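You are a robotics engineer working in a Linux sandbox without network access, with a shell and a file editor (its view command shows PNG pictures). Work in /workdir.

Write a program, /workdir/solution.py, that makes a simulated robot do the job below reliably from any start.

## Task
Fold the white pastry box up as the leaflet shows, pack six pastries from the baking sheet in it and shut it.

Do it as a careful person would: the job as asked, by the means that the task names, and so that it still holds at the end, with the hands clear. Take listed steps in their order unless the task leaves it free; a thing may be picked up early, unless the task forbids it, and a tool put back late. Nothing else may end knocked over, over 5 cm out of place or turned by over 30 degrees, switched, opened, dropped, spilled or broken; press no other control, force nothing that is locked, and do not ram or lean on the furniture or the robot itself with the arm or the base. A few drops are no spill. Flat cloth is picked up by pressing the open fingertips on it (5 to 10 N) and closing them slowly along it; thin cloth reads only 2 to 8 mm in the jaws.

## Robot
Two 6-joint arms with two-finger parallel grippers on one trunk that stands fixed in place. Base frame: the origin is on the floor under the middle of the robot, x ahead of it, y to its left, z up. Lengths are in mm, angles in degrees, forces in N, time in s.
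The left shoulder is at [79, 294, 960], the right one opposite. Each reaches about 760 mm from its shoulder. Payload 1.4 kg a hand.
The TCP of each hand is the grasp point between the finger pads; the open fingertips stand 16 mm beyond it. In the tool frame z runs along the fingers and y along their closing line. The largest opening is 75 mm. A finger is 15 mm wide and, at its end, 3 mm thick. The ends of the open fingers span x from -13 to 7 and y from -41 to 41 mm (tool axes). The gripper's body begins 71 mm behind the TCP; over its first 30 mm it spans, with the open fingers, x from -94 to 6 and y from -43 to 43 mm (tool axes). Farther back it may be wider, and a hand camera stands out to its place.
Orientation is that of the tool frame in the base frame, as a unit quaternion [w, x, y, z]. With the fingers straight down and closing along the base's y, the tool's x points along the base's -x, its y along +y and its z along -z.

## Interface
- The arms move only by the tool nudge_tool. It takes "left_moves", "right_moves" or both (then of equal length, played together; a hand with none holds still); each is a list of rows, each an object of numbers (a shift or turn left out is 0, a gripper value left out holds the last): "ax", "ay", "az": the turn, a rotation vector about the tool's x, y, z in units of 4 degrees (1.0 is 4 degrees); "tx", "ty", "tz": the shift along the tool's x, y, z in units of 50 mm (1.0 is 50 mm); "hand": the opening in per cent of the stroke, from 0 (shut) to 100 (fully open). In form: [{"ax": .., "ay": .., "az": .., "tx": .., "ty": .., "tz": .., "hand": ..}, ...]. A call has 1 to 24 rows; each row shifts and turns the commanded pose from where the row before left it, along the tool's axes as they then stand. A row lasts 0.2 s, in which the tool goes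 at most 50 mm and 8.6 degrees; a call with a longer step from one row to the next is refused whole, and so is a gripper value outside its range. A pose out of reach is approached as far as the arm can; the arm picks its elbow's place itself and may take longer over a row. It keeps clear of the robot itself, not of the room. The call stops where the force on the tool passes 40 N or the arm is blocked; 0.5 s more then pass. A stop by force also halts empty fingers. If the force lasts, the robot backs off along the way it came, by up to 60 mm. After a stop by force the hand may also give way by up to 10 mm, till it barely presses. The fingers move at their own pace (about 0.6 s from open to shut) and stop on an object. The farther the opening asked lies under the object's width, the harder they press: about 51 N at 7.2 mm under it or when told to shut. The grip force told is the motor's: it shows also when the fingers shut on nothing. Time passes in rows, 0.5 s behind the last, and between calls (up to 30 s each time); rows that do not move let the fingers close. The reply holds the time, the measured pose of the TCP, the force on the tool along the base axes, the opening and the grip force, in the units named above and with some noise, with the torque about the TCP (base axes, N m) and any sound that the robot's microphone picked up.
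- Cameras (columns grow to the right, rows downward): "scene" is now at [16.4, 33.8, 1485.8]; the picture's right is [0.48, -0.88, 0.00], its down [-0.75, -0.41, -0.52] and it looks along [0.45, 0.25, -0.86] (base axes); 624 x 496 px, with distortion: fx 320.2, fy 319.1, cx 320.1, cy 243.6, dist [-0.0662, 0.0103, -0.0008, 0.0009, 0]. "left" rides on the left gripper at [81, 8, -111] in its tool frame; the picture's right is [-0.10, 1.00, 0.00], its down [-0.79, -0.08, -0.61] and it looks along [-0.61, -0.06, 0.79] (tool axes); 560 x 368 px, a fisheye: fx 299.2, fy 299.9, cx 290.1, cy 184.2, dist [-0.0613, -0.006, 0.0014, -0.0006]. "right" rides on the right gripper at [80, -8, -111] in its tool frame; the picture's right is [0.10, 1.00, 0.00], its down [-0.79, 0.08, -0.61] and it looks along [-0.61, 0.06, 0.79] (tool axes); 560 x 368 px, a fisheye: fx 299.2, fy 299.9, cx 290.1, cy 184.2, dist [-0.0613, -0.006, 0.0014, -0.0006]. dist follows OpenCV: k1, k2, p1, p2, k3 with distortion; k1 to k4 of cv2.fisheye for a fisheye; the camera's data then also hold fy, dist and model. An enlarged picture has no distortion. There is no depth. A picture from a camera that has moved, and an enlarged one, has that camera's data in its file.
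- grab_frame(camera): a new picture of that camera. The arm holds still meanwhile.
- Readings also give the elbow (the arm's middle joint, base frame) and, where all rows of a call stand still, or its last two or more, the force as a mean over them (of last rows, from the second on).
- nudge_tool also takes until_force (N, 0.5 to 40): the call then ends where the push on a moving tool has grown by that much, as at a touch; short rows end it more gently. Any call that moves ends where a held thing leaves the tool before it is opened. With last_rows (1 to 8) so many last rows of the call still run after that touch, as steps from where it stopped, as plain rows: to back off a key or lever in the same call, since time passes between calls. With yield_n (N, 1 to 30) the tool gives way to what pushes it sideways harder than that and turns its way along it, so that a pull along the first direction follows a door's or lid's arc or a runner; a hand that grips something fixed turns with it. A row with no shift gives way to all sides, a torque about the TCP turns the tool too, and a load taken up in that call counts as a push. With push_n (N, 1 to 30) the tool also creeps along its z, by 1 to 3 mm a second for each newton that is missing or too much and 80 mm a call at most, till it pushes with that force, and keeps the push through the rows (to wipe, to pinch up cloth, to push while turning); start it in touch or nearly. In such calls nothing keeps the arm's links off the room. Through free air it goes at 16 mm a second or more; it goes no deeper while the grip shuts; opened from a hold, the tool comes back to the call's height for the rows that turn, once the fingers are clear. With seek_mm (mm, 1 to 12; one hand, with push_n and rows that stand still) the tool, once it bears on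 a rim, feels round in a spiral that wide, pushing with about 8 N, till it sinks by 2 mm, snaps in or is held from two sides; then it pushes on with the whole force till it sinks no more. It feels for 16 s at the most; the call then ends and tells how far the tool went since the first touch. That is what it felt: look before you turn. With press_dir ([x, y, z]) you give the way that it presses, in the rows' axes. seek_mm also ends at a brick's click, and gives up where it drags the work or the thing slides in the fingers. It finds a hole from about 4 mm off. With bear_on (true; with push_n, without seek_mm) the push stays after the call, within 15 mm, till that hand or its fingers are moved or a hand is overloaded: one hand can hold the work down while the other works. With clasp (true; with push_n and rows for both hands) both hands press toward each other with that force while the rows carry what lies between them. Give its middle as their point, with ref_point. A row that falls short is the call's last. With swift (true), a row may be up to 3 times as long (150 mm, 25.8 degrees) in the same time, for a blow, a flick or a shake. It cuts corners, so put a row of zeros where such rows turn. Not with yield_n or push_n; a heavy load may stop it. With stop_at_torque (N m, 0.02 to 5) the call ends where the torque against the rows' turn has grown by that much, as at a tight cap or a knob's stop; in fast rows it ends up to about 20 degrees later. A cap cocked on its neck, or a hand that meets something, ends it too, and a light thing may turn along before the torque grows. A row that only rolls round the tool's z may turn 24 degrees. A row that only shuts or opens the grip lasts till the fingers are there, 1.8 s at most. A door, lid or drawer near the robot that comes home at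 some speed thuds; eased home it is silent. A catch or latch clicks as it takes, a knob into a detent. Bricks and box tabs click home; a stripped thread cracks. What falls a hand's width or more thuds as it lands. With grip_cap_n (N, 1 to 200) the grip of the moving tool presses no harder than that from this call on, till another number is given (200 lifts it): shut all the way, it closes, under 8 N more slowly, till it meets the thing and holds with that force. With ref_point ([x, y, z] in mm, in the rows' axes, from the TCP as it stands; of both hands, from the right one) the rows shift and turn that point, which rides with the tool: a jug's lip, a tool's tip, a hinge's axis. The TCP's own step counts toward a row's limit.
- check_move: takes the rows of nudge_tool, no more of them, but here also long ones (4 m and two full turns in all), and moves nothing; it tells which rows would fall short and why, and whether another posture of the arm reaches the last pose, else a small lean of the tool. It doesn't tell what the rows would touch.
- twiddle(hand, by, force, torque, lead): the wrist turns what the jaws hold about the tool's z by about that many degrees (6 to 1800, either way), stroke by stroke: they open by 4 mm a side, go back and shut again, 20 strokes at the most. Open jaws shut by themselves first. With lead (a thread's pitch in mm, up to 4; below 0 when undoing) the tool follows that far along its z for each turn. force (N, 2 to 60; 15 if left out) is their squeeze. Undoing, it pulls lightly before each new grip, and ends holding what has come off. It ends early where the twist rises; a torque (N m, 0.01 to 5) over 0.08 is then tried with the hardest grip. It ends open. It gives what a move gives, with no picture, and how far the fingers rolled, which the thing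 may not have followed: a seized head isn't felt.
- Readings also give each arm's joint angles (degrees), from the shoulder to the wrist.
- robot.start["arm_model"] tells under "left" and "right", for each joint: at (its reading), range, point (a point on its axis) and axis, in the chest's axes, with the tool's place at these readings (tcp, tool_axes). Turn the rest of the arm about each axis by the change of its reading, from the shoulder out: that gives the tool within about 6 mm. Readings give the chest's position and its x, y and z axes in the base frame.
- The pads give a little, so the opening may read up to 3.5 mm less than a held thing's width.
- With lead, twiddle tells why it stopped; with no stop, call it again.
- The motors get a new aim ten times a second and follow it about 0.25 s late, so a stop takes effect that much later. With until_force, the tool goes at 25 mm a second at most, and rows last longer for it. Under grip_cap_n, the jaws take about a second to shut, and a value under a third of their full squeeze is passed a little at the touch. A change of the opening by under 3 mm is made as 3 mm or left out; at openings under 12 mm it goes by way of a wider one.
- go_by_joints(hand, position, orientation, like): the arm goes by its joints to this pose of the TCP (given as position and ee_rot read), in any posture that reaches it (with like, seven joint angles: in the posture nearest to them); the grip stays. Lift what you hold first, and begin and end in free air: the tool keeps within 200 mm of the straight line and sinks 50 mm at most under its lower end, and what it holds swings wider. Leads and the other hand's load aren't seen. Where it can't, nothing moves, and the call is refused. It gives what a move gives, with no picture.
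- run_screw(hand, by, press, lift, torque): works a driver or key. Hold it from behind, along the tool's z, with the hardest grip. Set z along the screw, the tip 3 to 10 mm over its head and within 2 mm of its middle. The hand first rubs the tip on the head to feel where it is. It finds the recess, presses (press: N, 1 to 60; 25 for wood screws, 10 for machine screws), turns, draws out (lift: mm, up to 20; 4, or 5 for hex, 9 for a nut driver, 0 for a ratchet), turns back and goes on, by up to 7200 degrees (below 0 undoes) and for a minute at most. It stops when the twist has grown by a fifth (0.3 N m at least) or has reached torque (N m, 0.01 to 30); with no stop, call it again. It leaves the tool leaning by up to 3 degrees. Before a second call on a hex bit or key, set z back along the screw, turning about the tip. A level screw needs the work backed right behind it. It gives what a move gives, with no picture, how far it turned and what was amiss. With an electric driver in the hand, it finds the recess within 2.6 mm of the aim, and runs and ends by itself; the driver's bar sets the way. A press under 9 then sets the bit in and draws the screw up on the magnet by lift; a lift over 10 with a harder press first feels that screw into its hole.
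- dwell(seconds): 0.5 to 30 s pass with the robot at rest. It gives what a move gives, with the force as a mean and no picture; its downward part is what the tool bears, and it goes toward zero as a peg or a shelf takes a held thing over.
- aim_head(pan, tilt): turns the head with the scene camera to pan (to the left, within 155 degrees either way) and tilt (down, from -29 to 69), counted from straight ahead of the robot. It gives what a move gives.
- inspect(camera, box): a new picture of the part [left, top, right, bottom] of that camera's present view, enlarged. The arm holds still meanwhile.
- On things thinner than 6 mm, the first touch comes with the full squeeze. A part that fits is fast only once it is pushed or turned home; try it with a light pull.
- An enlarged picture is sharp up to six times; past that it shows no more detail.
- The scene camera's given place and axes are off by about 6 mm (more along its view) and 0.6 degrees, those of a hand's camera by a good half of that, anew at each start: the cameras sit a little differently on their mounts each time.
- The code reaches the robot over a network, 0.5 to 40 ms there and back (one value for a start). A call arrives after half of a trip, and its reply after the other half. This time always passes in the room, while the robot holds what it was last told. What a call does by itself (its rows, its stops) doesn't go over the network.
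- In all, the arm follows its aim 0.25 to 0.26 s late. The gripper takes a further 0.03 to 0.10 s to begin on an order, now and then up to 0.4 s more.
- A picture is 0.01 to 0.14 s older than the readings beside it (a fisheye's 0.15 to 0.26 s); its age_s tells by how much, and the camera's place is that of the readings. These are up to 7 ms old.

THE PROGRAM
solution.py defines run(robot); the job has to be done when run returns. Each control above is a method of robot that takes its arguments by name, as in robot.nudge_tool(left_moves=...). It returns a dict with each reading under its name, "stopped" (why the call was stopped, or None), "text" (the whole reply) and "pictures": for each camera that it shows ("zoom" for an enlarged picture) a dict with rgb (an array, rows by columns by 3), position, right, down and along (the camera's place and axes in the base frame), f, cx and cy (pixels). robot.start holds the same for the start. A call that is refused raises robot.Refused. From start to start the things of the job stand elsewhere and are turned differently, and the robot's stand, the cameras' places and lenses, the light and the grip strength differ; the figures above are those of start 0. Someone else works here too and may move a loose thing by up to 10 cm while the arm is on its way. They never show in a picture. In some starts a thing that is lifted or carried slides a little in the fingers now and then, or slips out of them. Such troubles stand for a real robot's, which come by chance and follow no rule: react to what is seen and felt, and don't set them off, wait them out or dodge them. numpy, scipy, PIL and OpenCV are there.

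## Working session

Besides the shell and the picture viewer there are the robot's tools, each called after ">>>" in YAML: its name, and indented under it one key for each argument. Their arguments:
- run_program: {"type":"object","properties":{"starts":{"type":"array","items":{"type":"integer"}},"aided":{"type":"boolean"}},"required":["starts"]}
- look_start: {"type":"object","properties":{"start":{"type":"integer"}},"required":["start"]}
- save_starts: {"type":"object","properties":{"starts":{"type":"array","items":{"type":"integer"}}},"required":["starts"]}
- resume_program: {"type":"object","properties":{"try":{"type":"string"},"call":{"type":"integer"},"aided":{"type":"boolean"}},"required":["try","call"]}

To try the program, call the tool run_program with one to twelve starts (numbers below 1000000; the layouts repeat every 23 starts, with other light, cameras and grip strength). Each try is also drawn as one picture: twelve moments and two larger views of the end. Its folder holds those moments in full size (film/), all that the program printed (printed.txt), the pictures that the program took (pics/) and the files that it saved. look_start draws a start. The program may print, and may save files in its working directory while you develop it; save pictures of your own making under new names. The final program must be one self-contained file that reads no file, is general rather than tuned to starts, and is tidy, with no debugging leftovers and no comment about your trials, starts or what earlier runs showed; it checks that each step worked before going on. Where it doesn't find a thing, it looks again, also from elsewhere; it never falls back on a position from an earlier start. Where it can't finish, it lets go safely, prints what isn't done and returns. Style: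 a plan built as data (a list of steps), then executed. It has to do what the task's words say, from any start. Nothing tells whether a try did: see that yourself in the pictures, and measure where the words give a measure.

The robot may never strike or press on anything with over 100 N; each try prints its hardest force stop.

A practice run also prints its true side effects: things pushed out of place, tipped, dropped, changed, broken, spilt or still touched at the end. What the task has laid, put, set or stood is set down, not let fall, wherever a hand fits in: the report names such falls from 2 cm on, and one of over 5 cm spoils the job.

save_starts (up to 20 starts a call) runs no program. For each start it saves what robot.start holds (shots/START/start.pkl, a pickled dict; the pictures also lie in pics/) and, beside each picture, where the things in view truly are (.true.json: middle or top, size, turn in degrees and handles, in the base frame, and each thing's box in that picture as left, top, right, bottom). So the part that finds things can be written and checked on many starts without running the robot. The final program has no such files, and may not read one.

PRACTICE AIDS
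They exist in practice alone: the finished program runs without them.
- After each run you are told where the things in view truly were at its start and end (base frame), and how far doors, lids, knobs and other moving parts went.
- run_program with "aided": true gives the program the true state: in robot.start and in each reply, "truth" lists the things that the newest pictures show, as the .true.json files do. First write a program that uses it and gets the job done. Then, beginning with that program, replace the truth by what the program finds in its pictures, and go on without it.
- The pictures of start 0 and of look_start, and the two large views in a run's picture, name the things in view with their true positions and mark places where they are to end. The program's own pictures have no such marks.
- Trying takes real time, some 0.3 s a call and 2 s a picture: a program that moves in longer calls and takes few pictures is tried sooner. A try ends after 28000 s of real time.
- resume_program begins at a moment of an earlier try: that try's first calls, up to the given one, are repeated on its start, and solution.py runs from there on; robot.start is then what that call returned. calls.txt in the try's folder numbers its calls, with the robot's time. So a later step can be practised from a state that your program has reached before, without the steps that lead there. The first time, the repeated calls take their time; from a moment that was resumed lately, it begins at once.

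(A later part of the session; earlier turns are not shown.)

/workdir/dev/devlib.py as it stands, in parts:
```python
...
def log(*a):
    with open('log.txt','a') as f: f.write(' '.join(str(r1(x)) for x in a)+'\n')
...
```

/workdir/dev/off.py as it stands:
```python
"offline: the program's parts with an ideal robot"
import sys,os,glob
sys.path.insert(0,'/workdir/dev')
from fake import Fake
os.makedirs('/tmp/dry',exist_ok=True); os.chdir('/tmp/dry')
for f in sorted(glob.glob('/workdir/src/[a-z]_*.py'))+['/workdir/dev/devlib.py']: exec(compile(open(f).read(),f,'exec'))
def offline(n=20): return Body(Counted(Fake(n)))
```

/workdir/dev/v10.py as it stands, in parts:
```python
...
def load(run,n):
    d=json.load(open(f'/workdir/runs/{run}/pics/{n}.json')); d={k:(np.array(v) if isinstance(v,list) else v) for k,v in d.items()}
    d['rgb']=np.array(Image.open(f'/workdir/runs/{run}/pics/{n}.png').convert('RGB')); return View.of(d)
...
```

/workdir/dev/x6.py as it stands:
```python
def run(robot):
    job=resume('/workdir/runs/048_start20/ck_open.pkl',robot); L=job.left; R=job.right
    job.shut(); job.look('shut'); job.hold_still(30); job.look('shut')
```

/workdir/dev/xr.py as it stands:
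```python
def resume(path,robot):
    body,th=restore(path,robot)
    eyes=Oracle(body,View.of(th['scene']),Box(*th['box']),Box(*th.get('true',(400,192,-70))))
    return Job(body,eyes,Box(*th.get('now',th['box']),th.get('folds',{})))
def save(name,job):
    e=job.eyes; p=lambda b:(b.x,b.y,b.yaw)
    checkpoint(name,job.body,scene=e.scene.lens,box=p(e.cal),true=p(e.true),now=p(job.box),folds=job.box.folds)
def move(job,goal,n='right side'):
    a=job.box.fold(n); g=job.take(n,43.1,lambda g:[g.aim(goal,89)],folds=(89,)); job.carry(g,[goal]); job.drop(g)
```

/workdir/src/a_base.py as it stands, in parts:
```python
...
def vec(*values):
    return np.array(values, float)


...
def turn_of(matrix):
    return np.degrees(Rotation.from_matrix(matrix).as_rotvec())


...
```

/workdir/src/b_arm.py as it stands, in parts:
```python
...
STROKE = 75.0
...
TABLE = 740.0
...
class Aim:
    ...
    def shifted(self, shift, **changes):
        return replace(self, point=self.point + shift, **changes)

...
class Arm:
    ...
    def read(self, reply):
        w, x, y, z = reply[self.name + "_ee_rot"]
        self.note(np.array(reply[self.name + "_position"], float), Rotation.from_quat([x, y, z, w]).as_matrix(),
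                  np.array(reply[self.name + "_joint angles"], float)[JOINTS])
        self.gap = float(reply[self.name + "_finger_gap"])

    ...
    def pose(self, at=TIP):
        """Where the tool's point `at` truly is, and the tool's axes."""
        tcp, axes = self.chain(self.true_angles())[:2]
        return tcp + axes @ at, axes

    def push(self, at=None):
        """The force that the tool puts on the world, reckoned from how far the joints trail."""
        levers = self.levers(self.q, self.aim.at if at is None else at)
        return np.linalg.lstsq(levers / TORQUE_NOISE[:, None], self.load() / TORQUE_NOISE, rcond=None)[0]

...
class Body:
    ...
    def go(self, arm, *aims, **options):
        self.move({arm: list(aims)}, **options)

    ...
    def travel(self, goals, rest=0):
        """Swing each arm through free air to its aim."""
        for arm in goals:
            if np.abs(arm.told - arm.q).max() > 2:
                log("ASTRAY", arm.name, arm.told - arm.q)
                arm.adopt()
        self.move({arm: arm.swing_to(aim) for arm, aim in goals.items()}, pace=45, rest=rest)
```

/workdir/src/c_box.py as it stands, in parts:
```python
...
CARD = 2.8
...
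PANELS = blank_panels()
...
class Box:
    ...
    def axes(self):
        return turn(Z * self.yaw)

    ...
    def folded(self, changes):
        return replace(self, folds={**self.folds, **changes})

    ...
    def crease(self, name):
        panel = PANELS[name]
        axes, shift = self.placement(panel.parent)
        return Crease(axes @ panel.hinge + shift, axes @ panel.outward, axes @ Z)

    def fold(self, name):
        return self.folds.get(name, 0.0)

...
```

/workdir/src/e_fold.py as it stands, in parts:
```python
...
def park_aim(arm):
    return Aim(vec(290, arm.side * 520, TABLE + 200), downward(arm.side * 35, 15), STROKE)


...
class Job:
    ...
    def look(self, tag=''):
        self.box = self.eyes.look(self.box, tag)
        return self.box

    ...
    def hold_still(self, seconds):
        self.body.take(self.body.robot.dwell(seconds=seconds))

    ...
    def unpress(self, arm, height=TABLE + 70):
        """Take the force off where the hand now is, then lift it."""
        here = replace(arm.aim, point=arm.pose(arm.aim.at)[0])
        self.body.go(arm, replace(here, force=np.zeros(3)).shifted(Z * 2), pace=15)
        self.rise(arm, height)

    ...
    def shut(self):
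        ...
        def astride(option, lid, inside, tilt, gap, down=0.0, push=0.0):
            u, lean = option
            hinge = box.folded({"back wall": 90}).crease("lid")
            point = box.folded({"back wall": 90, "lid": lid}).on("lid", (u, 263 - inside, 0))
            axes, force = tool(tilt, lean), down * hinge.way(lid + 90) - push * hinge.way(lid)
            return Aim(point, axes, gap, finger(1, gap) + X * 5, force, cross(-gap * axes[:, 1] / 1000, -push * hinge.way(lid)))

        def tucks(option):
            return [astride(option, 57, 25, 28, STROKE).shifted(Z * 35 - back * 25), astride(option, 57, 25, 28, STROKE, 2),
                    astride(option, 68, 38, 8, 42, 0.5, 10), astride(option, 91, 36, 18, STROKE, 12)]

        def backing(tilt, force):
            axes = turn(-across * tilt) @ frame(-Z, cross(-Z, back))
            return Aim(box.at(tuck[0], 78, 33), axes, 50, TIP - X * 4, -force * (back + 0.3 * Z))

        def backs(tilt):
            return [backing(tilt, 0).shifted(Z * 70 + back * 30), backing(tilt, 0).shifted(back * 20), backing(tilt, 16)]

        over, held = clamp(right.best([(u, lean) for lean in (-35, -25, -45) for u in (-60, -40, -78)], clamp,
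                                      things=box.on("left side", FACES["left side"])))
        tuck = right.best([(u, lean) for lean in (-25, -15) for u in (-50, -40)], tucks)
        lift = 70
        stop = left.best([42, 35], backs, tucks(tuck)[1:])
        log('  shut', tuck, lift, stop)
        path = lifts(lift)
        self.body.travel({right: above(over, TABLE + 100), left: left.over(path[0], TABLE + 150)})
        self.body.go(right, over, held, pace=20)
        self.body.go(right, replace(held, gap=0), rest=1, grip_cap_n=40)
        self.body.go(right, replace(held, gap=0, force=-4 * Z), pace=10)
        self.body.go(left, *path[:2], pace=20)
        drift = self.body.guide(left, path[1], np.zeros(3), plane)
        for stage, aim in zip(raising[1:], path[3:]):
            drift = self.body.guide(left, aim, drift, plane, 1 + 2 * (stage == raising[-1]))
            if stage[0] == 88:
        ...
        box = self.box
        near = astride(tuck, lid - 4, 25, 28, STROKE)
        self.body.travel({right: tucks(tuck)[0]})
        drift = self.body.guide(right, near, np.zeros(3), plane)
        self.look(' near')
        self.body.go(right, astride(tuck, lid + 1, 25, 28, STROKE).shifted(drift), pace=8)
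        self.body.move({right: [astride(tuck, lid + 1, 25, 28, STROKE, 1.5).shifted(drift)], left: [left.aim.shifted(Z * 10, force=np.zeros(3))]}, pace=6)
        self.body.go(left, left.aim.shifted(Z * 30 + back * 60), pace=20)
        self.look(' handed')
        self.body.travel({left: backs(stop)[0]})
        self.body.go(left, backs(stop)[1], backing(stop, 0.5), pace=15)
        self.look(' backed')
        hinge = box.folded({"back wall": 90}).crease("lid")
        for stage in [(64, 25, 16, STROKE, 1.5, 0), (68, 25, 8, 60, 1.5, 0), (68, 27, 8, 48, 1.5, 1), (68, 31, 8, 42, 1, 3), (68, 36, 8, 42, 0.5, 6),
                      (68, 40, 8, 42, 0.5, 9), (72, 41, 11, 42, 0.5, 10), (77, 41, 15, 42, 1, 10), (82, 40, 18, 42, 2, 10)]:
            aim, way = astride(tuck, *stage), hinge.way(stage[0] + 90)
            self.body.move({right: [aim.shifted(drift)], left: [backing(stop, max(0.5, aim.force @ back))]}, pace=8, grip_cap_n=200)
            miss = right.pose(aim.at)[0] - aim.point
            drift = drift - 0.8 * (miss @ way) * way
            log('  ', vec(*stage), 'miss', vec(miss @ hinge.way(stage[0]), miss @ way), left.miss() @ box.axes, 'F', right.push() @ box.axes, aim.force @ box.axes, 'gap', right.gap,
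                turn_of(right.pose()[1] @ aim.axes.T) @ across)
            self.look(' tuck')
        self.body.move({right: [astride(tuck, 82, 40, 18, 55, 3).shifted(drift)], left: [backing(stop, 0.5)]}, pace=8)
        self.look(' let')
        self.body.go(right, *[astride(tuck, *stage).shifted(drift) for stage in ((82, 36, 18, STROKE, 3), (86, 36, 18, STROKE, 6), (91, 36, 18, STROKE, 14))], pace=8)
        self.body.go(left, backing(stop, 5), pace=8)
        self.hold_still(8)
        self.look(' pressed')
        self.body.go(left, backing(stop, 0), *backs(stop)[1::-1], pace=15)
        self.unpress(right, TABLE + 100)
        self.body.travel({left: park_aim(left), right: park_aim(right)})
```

View /tmp/m.png

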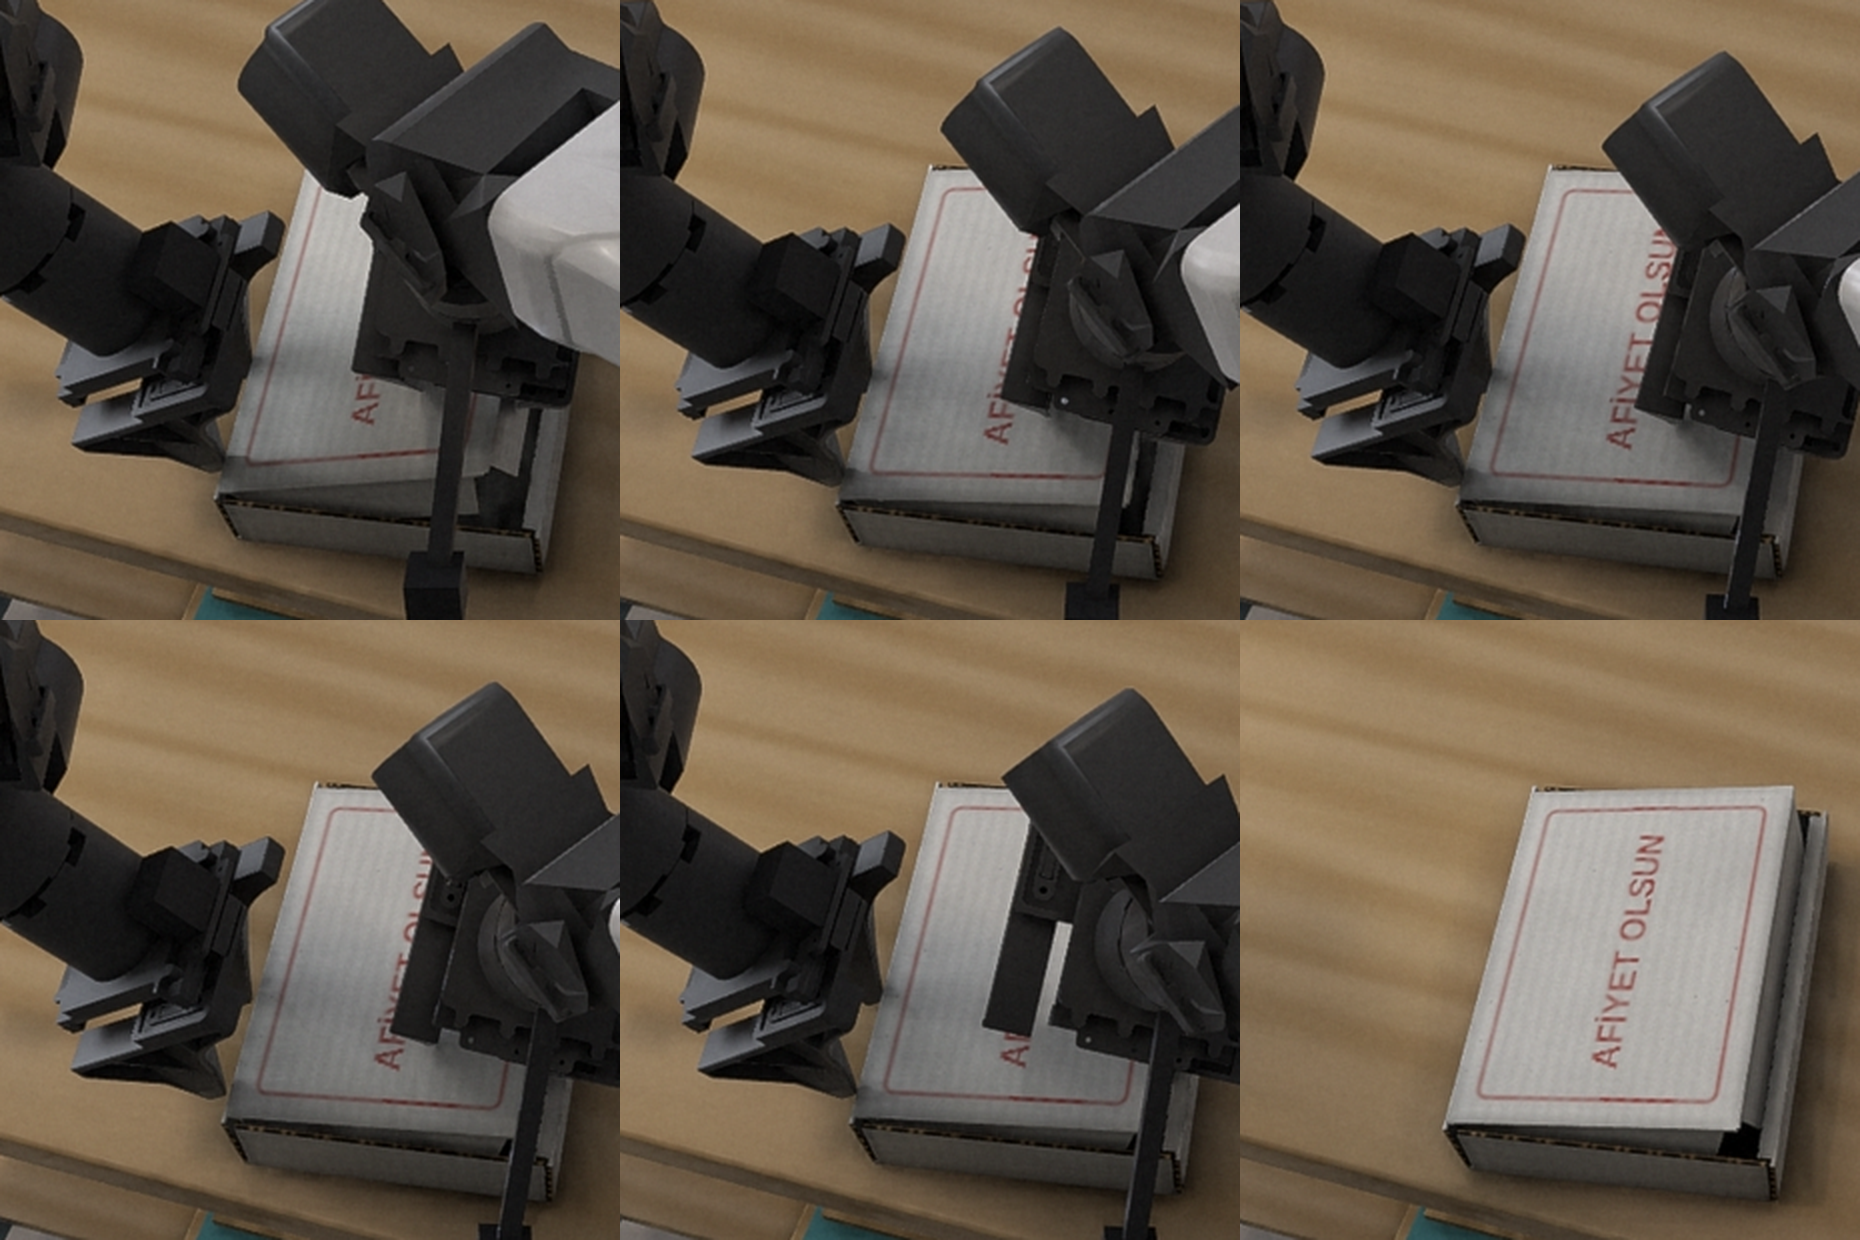

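```bash
cd /workdir; ls runs/051_start20/pics | tail -8; cat > dev/v11.py <<'E'
exec(open('/workdir/dev/off.py').read())
d=pickle.load(open('/workdir/runs/048_start20/ck_open.pkl','rb'))
for k,t in d['truth'].items():
    if k in PANELS or 'box' in k: print(k,{a:b for a,b in t.items() if a not in('name','box')})
E
python3 dev/v11.py | cut -c1-330
```

```text
497_zoom.json
497_zoom.png
500_zoom.json
500_zoom.png
501_zoom.json
501_zoom.png
502_zoom.json
502_zoom.png
white pastry box {'centre': [400.0, 245.0, 741.0], 'size': [203.0, 153.0, 3.0], 'yaw': 9.0, 'tilt': 0, 'foot_top_z': [740.0, 743.0]}
inner wall {'centre': [410.0, 176.0, 765.0], 'handles': [[410.0, 177.0, 751.0]], 'moves': 'turns', 'axis': [-0.99, -0.15, 0.0], 'pivot': [411.0, 176.0, 786.0], 'now': 98.7, 'shut_open': [90.0, 0.0]}
wall top {'centre': [411.0, 173.0, 785.0], 'moves': 'turns', 'axis': [-0.99, -0.15, 0.0], 'pivot': [412.0, 169.0, 784.0], 'now': 80.2, 'shut_open': [90.0, 0.0]}
front wall {'centre': [411.0, 169.0, 763.0], 'moves': 'turns', 'axis': [-0.99, -0.15, 0.0], 'pivot': [411.0, 170.0, 742.0], 'now': 89.4, 'shut_open': [90.0, 0.0]}
right front ear {'centre': [300.0, 180.0, 763.0], 'handles': [[300.0, 201.0, 759.0]], 'moves': 'turns', 'axis': [0.0, 0.0, -1.0], 'pivot': [301.0, 153.0, 764.0], 'now': 89.6, 'shut_open': [90.0, 0.0]}
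right side {'centre': [377.0, 251.0, 763.0], 'moves': 'turns', 'axis': [-1.0, -0.01, 0.0], 'pivot': [377.0, 251.0, 741.0], 'now': 90.0, 'shut_open': [90.0, 0.0]}
left front ear {'centre': [337.0, 161.0, 763.0], 'handles': [[358.0, 164.0, 754.0]], 'moves': 'turns', 'axis': [-0.01, 0.0, 1.0], 'pivot': [311.0, 157.0, 764.0], 'now': 89.5, 'shut_open': [90.0, 0.0]}
left side {'centre': [299.0, 230.0, 763.0], 'moves': 'turns', 'axis': [-0.15, 0.99, 0.0], 'pivot': [299.0, 230.0, 741.0], 'now': 89.7, 'shut_open': [90.0, 0.0]}
back wall {'centre': [385.0, 342.0, 747.0], 'moves': 'turns', 'axis': [0.99, 0.15, 0.0], 'pivot': [388.0, 321.0, 741.0], 'now': 15.9, 'shut_open': [90.0, 0.0]}
left back ear {'centre': [312.0, 307.0, 763.0], 'handles': [[330.0, 310.0, 754.0]], 'moves': 'turns', 'axis': [0.01, 0.0, -1.0], 'pivot': [288.0, 302.0, 764.0], 'now': 88.2, 'shut_open': [90.0, 0.0]}
left lid wing {'centre': [275.0, 414.0, 787.0], 'handles': [[274.0, 421.0, 800.0]], 'moves': 'turns', 'axis': [-0.15, 0.96, 0.25], 'pivot': [275.0, 416.0, 771.0], 'now': 89.9, 'shut_open': [90.0, 0.0]}
lid {'centre': [558.0, 253.0, 771.0], 'moves': 'turns', 'axis': [0.01, -1.0, 0.0], 'pivot': [489.0, 252.0, 753.0], 'now': -1.7, 'shut_open': [90.0, 0.0]}
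lid flap {'centre': [634.0, 254.0, 804.0], 'handles': [[638.0, 254.0, 813.0]], 'moves': 'turns', 'axis': [0.01, -1.0, 0.0], 'pivot': [627.0, 254.0, 788.0], 'now': 53.2, 'shut_open': [90.0, 0.0]}
right back ear {'centre': [465.0, 330.0, 763.0], 'handles': [[447.0, 328.0, 759.0]], 'moves': 'turns', 'axis': [0.0, 0.0, 1.0], 'pivot': [489.0, 333.0, 764.0], 'now': 88.2, 'shut_open': [90.0, 0.0]}
right lid wing {'centre': [558.0, 157.0, 787.0], 'handles': [[565.0, 157.0, 800.0]], 'moves': 'turns', 'axis': [-0.97, -0.01, -0.24], 'pivot': [559.0, 156.0, 771.0], 'now': 91.4, 'shut_open': [90.0, 0.0]}
```

```bash
cd /workdir; python3 - <<'E'
s=open('src/e_fold.py').read()
s=s.replace("""(68, 36, 8, 42, 0.5, 6),
                      (68, 40, 8, 42, 0.5, 9), (72, 41, 11, 42, 0.5, 10), (77, 41, 15, 42, 1, 10), (82, 40, 18, 42, 2, 10)]""",
"""(68, 36, 8, 42, 0.5, 5.5),
                      (71, 38, 10, 42, 0.5, 6.5), (75, 39, 11, 42, 1, 7), (79, 39, 12, 42, 2, 7.5)]""")
s=s.replace("astride(tuck, 82, 40, 18, 55, 3)","astride(tuck, 80, 37, 12, 60, 3)")
s=s.replace("((82, 36, 18, STROKE, 3), (86, 36, 18, STROKE, 6), (91, 36, 18, STROKE, 14))","((81, 36, 14, STROKE, 3), (86, 36, 16, STROKE, 6), (91, 36, 16, STROKE, 16))")
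s=s.replace("""        self.body.go(left, backing(stop, 5), pace=8)
        self.hold_still(8)""","""        self.look(' home')
        self.body.move({right: [astride(tuck, 91, 36, 16, STROKE, 16, 4).shifted(drift)], left: [backing(stop, 9)]}, pace=8)
        self.hold_still(10)""")
s=s.replace("""        self.body.go(left, backing(stop, 0), *backs(stop)[1::-1], pace=15)
""","""        self.body.move({right: [astride(tuck, 91, 36, 16, STROKE, 16).shifted(drift)], left: [backing(stop, 0)]}, pace=8)
        self.body.go(left, *backs(stop)[1::-1], pace=15)
        self.look(' free')
""")
open('src/e_fold.py','w').write(s)
E
dev/mk xr.py x6.py && python3 dev/fake.py 20;grep -E '!!|shut|tuck \(' /tmp/dry/log.txt | cut -c1-200
```

```text
built
dry ok 42 calls 210 rows 63 s; cpu 0.6
  shut (-50, -25) 70 35
look shut
look shut
```

>>> resume_program:
  try: "048_start20"
  call: 381
  aided: true

```text
start 20: the program crashed; ended at 755 s after 53 calls; force stops 0; side effects: bake box back is still touched; bake box lid is still touched; bake box flap is still touched; picture: runs/052_start20/film.png
truly, at the start (base frame, mm): white pastry box middle [400.0, 192.0, 741.0], turned -70.0 degrees; pastry middle [473.0, -276.0, 753.0], turned -50.0 degrees; white pastry box inside top [402.0, 192.0, 743.0], turned -70.0 degrees; pastry middle [435.0, -173.0, 753.0], turned -81.0 degrees; pastry middle [539.0, -135.0, 753.0], turned -74.0 degrees; pastry middle [468.0, -102.0, 753.0], turned 19.0 degrees; pastry middle [402.0, -243.0, 753.0], turned 92.0 degrees; pastry middle [506.0, -205.0, 753.0], turned 41.0 degrees; white pastry box inner wall middle [261.0, 142.0, 741.0], turned to -0.0 degrees (shut 90.0, open 0.0); white pastry box wall top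 middle [284.0, 150.0, 741.0], turned to -0.0 degrees (shut 90.0, open 0.0); white pastry box front wall middle [307.0, 159.0, 741.0], turned to -0.0 degrees (shut 90.0, open 0.0); white pastry box right front ear middle [347.0, 42.0, 741.0], turned to 0.0 degrees (shut 90.0, open 0.0); white pastry box right side middle [441.0, 76.0, 741.0], turned to 0.0 degrees (shut 90.0, open 0.0); white pastry box left front ear middle [264.0, 274.0, 741.0], turned to -0.0 degrees (shut 90.0, open 0.0); white pastry box left side middle [359.0, 308.0, 741.0], turned to 0.0 degrees (shut 90.0, open 0.0); white pastry box back wall middle [493.0, 225.0, 741.0], turned to -0.0 degrees (shut 90.0, open 0.0)
truly, at the end (base frame, mm): white pastry box middle [401.0, 247.0, 741.0], turned 9.0 degrees; white pastry box inside top [400.0, 249.0, 743.0], turned 9.0 degrees; pastry middle [539.0, -135.0, 753.0], turned -74.0 degrees; pastry middle [468.0, -102.0, 753.0], turned 19.0 degrees; white pastry box left back ear middle [313.0, 308.0, 763.0], turned to 89.5 degrees (shut 90.0, open 0.0); white pastry box left front ear middle [339.0, 163.0, 763.0], turned to 89.6 degrees (shut 90.0, open 0.0); white pastry box wall top middle [412.0, 175.0, 785.0], turned to 80.1 degrees (shut 90.0, open 0.0); white pastry box lid flap middle [413.0, 168.0, 785.0], turned to 39.8 degrees (shut 90.0, open 0.0); white pastry box back wall middle [389.0, 323.0, 763.0], turned to 89.8 degrees (shut 90.0, open 0.0); white pastry box inner wall middle [412.0, 178.0, 765.0], turned to 98.8 degrees (shut 90.0, open 0.0); white pastry box front wall middle [413.0, 171.0, 763.0], turned to 89.4 degrees (shut 90.0, open 0.0); white pastry box left lid wing middle [305.0, 233.0, 774.0], turned to 89.9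 degrees (shut 90.0, open 0.0); white pastry box left side middle [300.0, 231.0, 763.0], turned to 89.7 degrees (shut 90.0, open 0.0); white pastry box lid middle [400.0, 253.0, 790.0], turned to 85.9 degrees (shut 90.0, open 0.0); white pastry box right back ear middle [465.0, 332.0, 763.0], turned to 89.5 degrees (shut 90.0, open 0.0); white pastry box right lid wing middle [496.0, 264.0, 774.0], turned to 91.4 degrees (shut 90.0, open 0.0)
truly, parts that move: white pastry box inner wall turns from 90 (shut) to 0 (open) degrees: -0 at the start, -0 to 100.1 on the way, 98.8 at the end; white pastry box wall top turns from 90 (shut) to 0 (open) degrees: -0 at the start, -0 to 80.4 on the way, 80.1 at the end; white pastry box front wall turns from 90 (shut) to 0 (open) degrees: -0 at the start, -0 to 90.6 on the way, 89.4 at the end; white pastry box right front ear turns from 90 (shut) to 0 (open) degrees: 0 at the start, 0 to 0 on the way, 0 at the end; white pastry box right side turns from 90 (shut) to 0 (open) degrees: 0 at the start, 0 to 90 on the way, 90 at the end; white pastry box left front ear turns from 90 (shut) to 0 (open) degrees: -0 at the start, -0 to 90.1 on the way, 89.6 at the end; white pastry box left side turns from 90 (shut) to 0 (open) degrees: 0 at the start, 0 to 89.7 on the way, 89.7 at the end; white pastry box back wall turns from 90 (shut) to 0 (open) degrees: -0 at the start, -0 to 90.7 on the way, 89.8 at the end
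Traceback (most recent call last):
  File "solution.py", line 1301, in run
    job.shut(); job.look('shut'); job.hold_still(30); job.look('shut')
    ~~~~~~~~^^
  File "solution.py", line 1216, in shut
    self.body.move({right: [astride(tuck, 91, 36, 16, STROKE, 16).shifted(drift)], left: [backing(stop, 0)]}, pace=8)
    ~~~~~~~~~~~~~~^^^^^^^^^^^^^^^^^^^^^^^^^^^^^^^^^^^^^^^^^^^^^^^^^^^^^^^^^^^^^^^^^^^^^^^^^^^^^^^^^^^^^^^^^^^^^^^^^^^
  File "solution.py", line 396, in move
    self.play({arm: part + [{"hand": part[-1]["hand"]}] * rest for arm, part in rows.items()}, **options)
    ~~~~~~~~~^^^^^^^^^^^^^^^^^^^^^^^^^^^^^^^^^^^^^^^^^^^^^^^^^^^^^^^^^^^^^^^^^^^^^^^^^^^^^^^^^^^^^^^^^^^^
  File "solution.py", line 376, in play
    raise Stopped(f"a move was {self.reply['stopped']}")
<run_path>.Stopped: a move was stopped in row 3 (right hand): the arm was blocked (hand on something outside); the commanded pose is now the measured one
```

```bash
cd /workdir; dev/lg 'rs|ls|rfe|rbe|lfe|lbe|fw|llw|rlw' | tail -20
```

```text
[410 728s]  backed: [405.7 238.7   8. ] tilt 0 iw=99 wt=80 bw=91 l?=59 lf=54
   [64.  25.  16.  75.   1.5  0. ] miss [4.4 4.9] [-4.5 -1.2 -1.3] F [ 0.6  1.1 -2.5] [ 0.  -0.7 -1.3] gap 74.9 -1.1
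[412 730s]  tuck: [405.3 237.4   8.2] tilt 0 iw=99 wt=80 bw=91 l=66 lf=54
   [68.  25.   8.  60.   1.5  0. ] miss [7.2 2.7] [-4.5 -1.2 -1.3] F [ 0.9  1.8 -2.8] [-0.  -0.6 -1.4] gap 60.0 -2.0
[414 731s]  tuck: [405.5 233.8  10. ] tilt 0 iw=99 wt=80 bw=91 l=69 lf=54
   [68.  27.   8.  48.   1.5  1. ] miss [5.8 2.2] [-4.5 -1.2 -1.3] F [ 0.6  2.1 -2.4] [-0.   0.4 -1.8] gap 48.3 -1.7
[416 732s]  tuck: [404.5 239.2   9.2] tilt 0 iw=99 wt=80 bw=90 l=70 lf=56
   [68. 31.  8. 42.  1.  3.] miss [ 4.8 -1.8] [-4.7 -0.9 -1.8] F [ 0.9  4.7 -3. ] [ 0.   2.4 -2.1] gap 42.0 -1.5
[418 734s]  tuck: [405.7 238.5   8. ] tilt 0 iw=99 wt=80 bw=90 l=72 lf=67
   [68.  36.   8.  42.   0.5  5.5] miss [6.6 1.5] [-5.6 -1.1 -2. ] F [ 0.9  7.6 -3.4] [-0.   4.9 -2.5] gap 42.4 -1.8
[420 734s]  tuck: [405.7 238.5   8. ] tilt 0 iw=99 wt=80 bw=89 l=73 lf=82
   [71.  38.  10.  42.   0.5  6.5] miss [7.9 3.1] [-6.5 -1.  -2.6] F [ 0.6  9.1 -3.2] [ 0.   6.  -2.6] gap 42.4 -2.7
[422 736s]  tuck: [405.9 238.5   7.6] tilt 0 iw=99 wt=80 bw=90 l=76 lf=84
   [75. 39. 11. 42.  1.  7.] miss [ 9.2 -6.2] [-6.5 -0.9 -2.7] F [ 1.4 10.6 -5. ] [ 0.   6.5 -2.8] gap 42.4 -2.4
[424 736s]  tuck: [405.9 238.5   7.6] tilt 0 iw=99 wt=80 bw=89 l=76 lf=84
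   [79.  39.  12.  42.   2.   7.5] miss [  9.  -15.2] [-7.  -0.7 -2.8] F [ 2.  12.1 -8.3] [ 0.   7.  -3.4] gap 42.4 -1.5
[426 737s]  tuck: [405.9 238.5   7.6] tilt 0 iw=99 wt=80 bw=89 l=76 lf=84
[428 739s]  let: [405.7 238.4   7.9] tilt 0 iw=99 wt=80 bw=91 l?=76 lf=51
[430 742s]  home: [405.7 239.1   8. ] tilt 0 iw=99 wt=80 bw=90 l?=76 lf=39
[433 754s]  pressed: [405.7 239.1   8. ] tilt 0 iw=99 wt=80 bw=91 l?=76 lf=38
```

```bash
cd /workdir; python3 - <<'E'
s=open('src/e_fold.py').read()
i=s.index("""        self.look(' handed')
        self.body.travel({left: backs(stop)[0]})""")
s=s[:i]+'''        hinge = box.folded({"back wall": 90}).crease("lid")
        lid = self.look(' handed').fold("lid")
        lower = (hinge.origin - right.pose(near.at)[0]) @ hinge.way(lid + 90) - CARD / 2
        log('  lower', lower)
        drift = drift - lower * hinge.way(lid + 90)
        self.body.travel({left: backs(stop)[0]})
        self.body.go(left, backs(stop)[1], backing(stop, 0.5), pace=15)
        for stage in [(61, 25, 17, STROKE, 1.5, 0), (64, 23, 7, 52, 1.5, 0), (64, 25, 6, 40, 1, 2), (64, 32, 6, 38, 0.5, 5), (65, 37, 7, 38, 0.5, 7.5),
                      (70, 38, 11, 38, 0.5, 8.5), (75, 38, 15, 38, 1, 8.5), (80, 38, 15, 38, 1.5, 8.5)]:
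            aim, way = astride(tuck, *stage), hinge.way(stage[0] + 90)
            aim = aim.shifted(-lower * way)
            self.body.move({right: [aim.shifted(drift + lower * way)], left: [backing(stop, max(0.5, aim.force @ back))]}, pace=8, grip_cap_n=200)
            miss = right.pose(aim.at)[0] - aim.point
            drift = drift - 0.7 * (miss @ way) * way
            log('  ', vec(*stage), 'miss', vec(miss @ hinge.way(stage[0]), miss @ way), 'F', right.push() @ box.axes, aim.force @ box.axes, 'gap', right.gap,
                turn_of(right.pose()[1] @ aim.axes.T) @ across)
            self.look(' tuck')
        self.body.move({right: [astride(tuck, 81, 36, 8, 44, 3).shifted(drift)], left: [backing(stop, 0.5)]}, pace=8)
        self.look(' let')
        self.body.go(right, *[astride(tuck, *stage).shifted(drift) for stage in ((81, 32, 8, STROKE, 3), (86, 32, 14, STROKE, 6), (91, 32, 16, STROKE, 14))], pace=8)
        self.look(' home')
        self.body.move({right: [astride(tuck, 91, 32, 16, STROKE, 14, 4).shifted(drift)], left: [backing(stop, 9)]}, pace=8)
        self.hold_still(10)
        self.look(' pressed')
        with suppress(Stopped):
            self.body.move({right: [astride(tuck, 91, 32, 16, STROKE, 8).shifted(drift)], left: [backing(stop, 0)]}, pace=8)
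        self.body.go(left, *backs(stop)[1::-1], pace=15)
        self.look(' free')
        self.unpress(right, TABLE + 100)
        self.body.travel({left: park_aim(left), right: park_aim(right)})
'''
s=s.replace("astride(option, 68, 38, 8, 42, 0.5, 10)","astride(option, 65, 37, 7, 38, 0.5, 8)")
open('src/e_fold.py','w').write(s)
E
dev/mk xr.py x6.py && python3 dev/fake.py 20;grep -E '!!|shut|tuck \(' /tmp/dry/log.txt | cut -c1-200
```

```text
built
dry ok 42 calls 206 rows 62 s; cpu 0.6
  shut (-50, -25) 70 35
look shut
look shut
```

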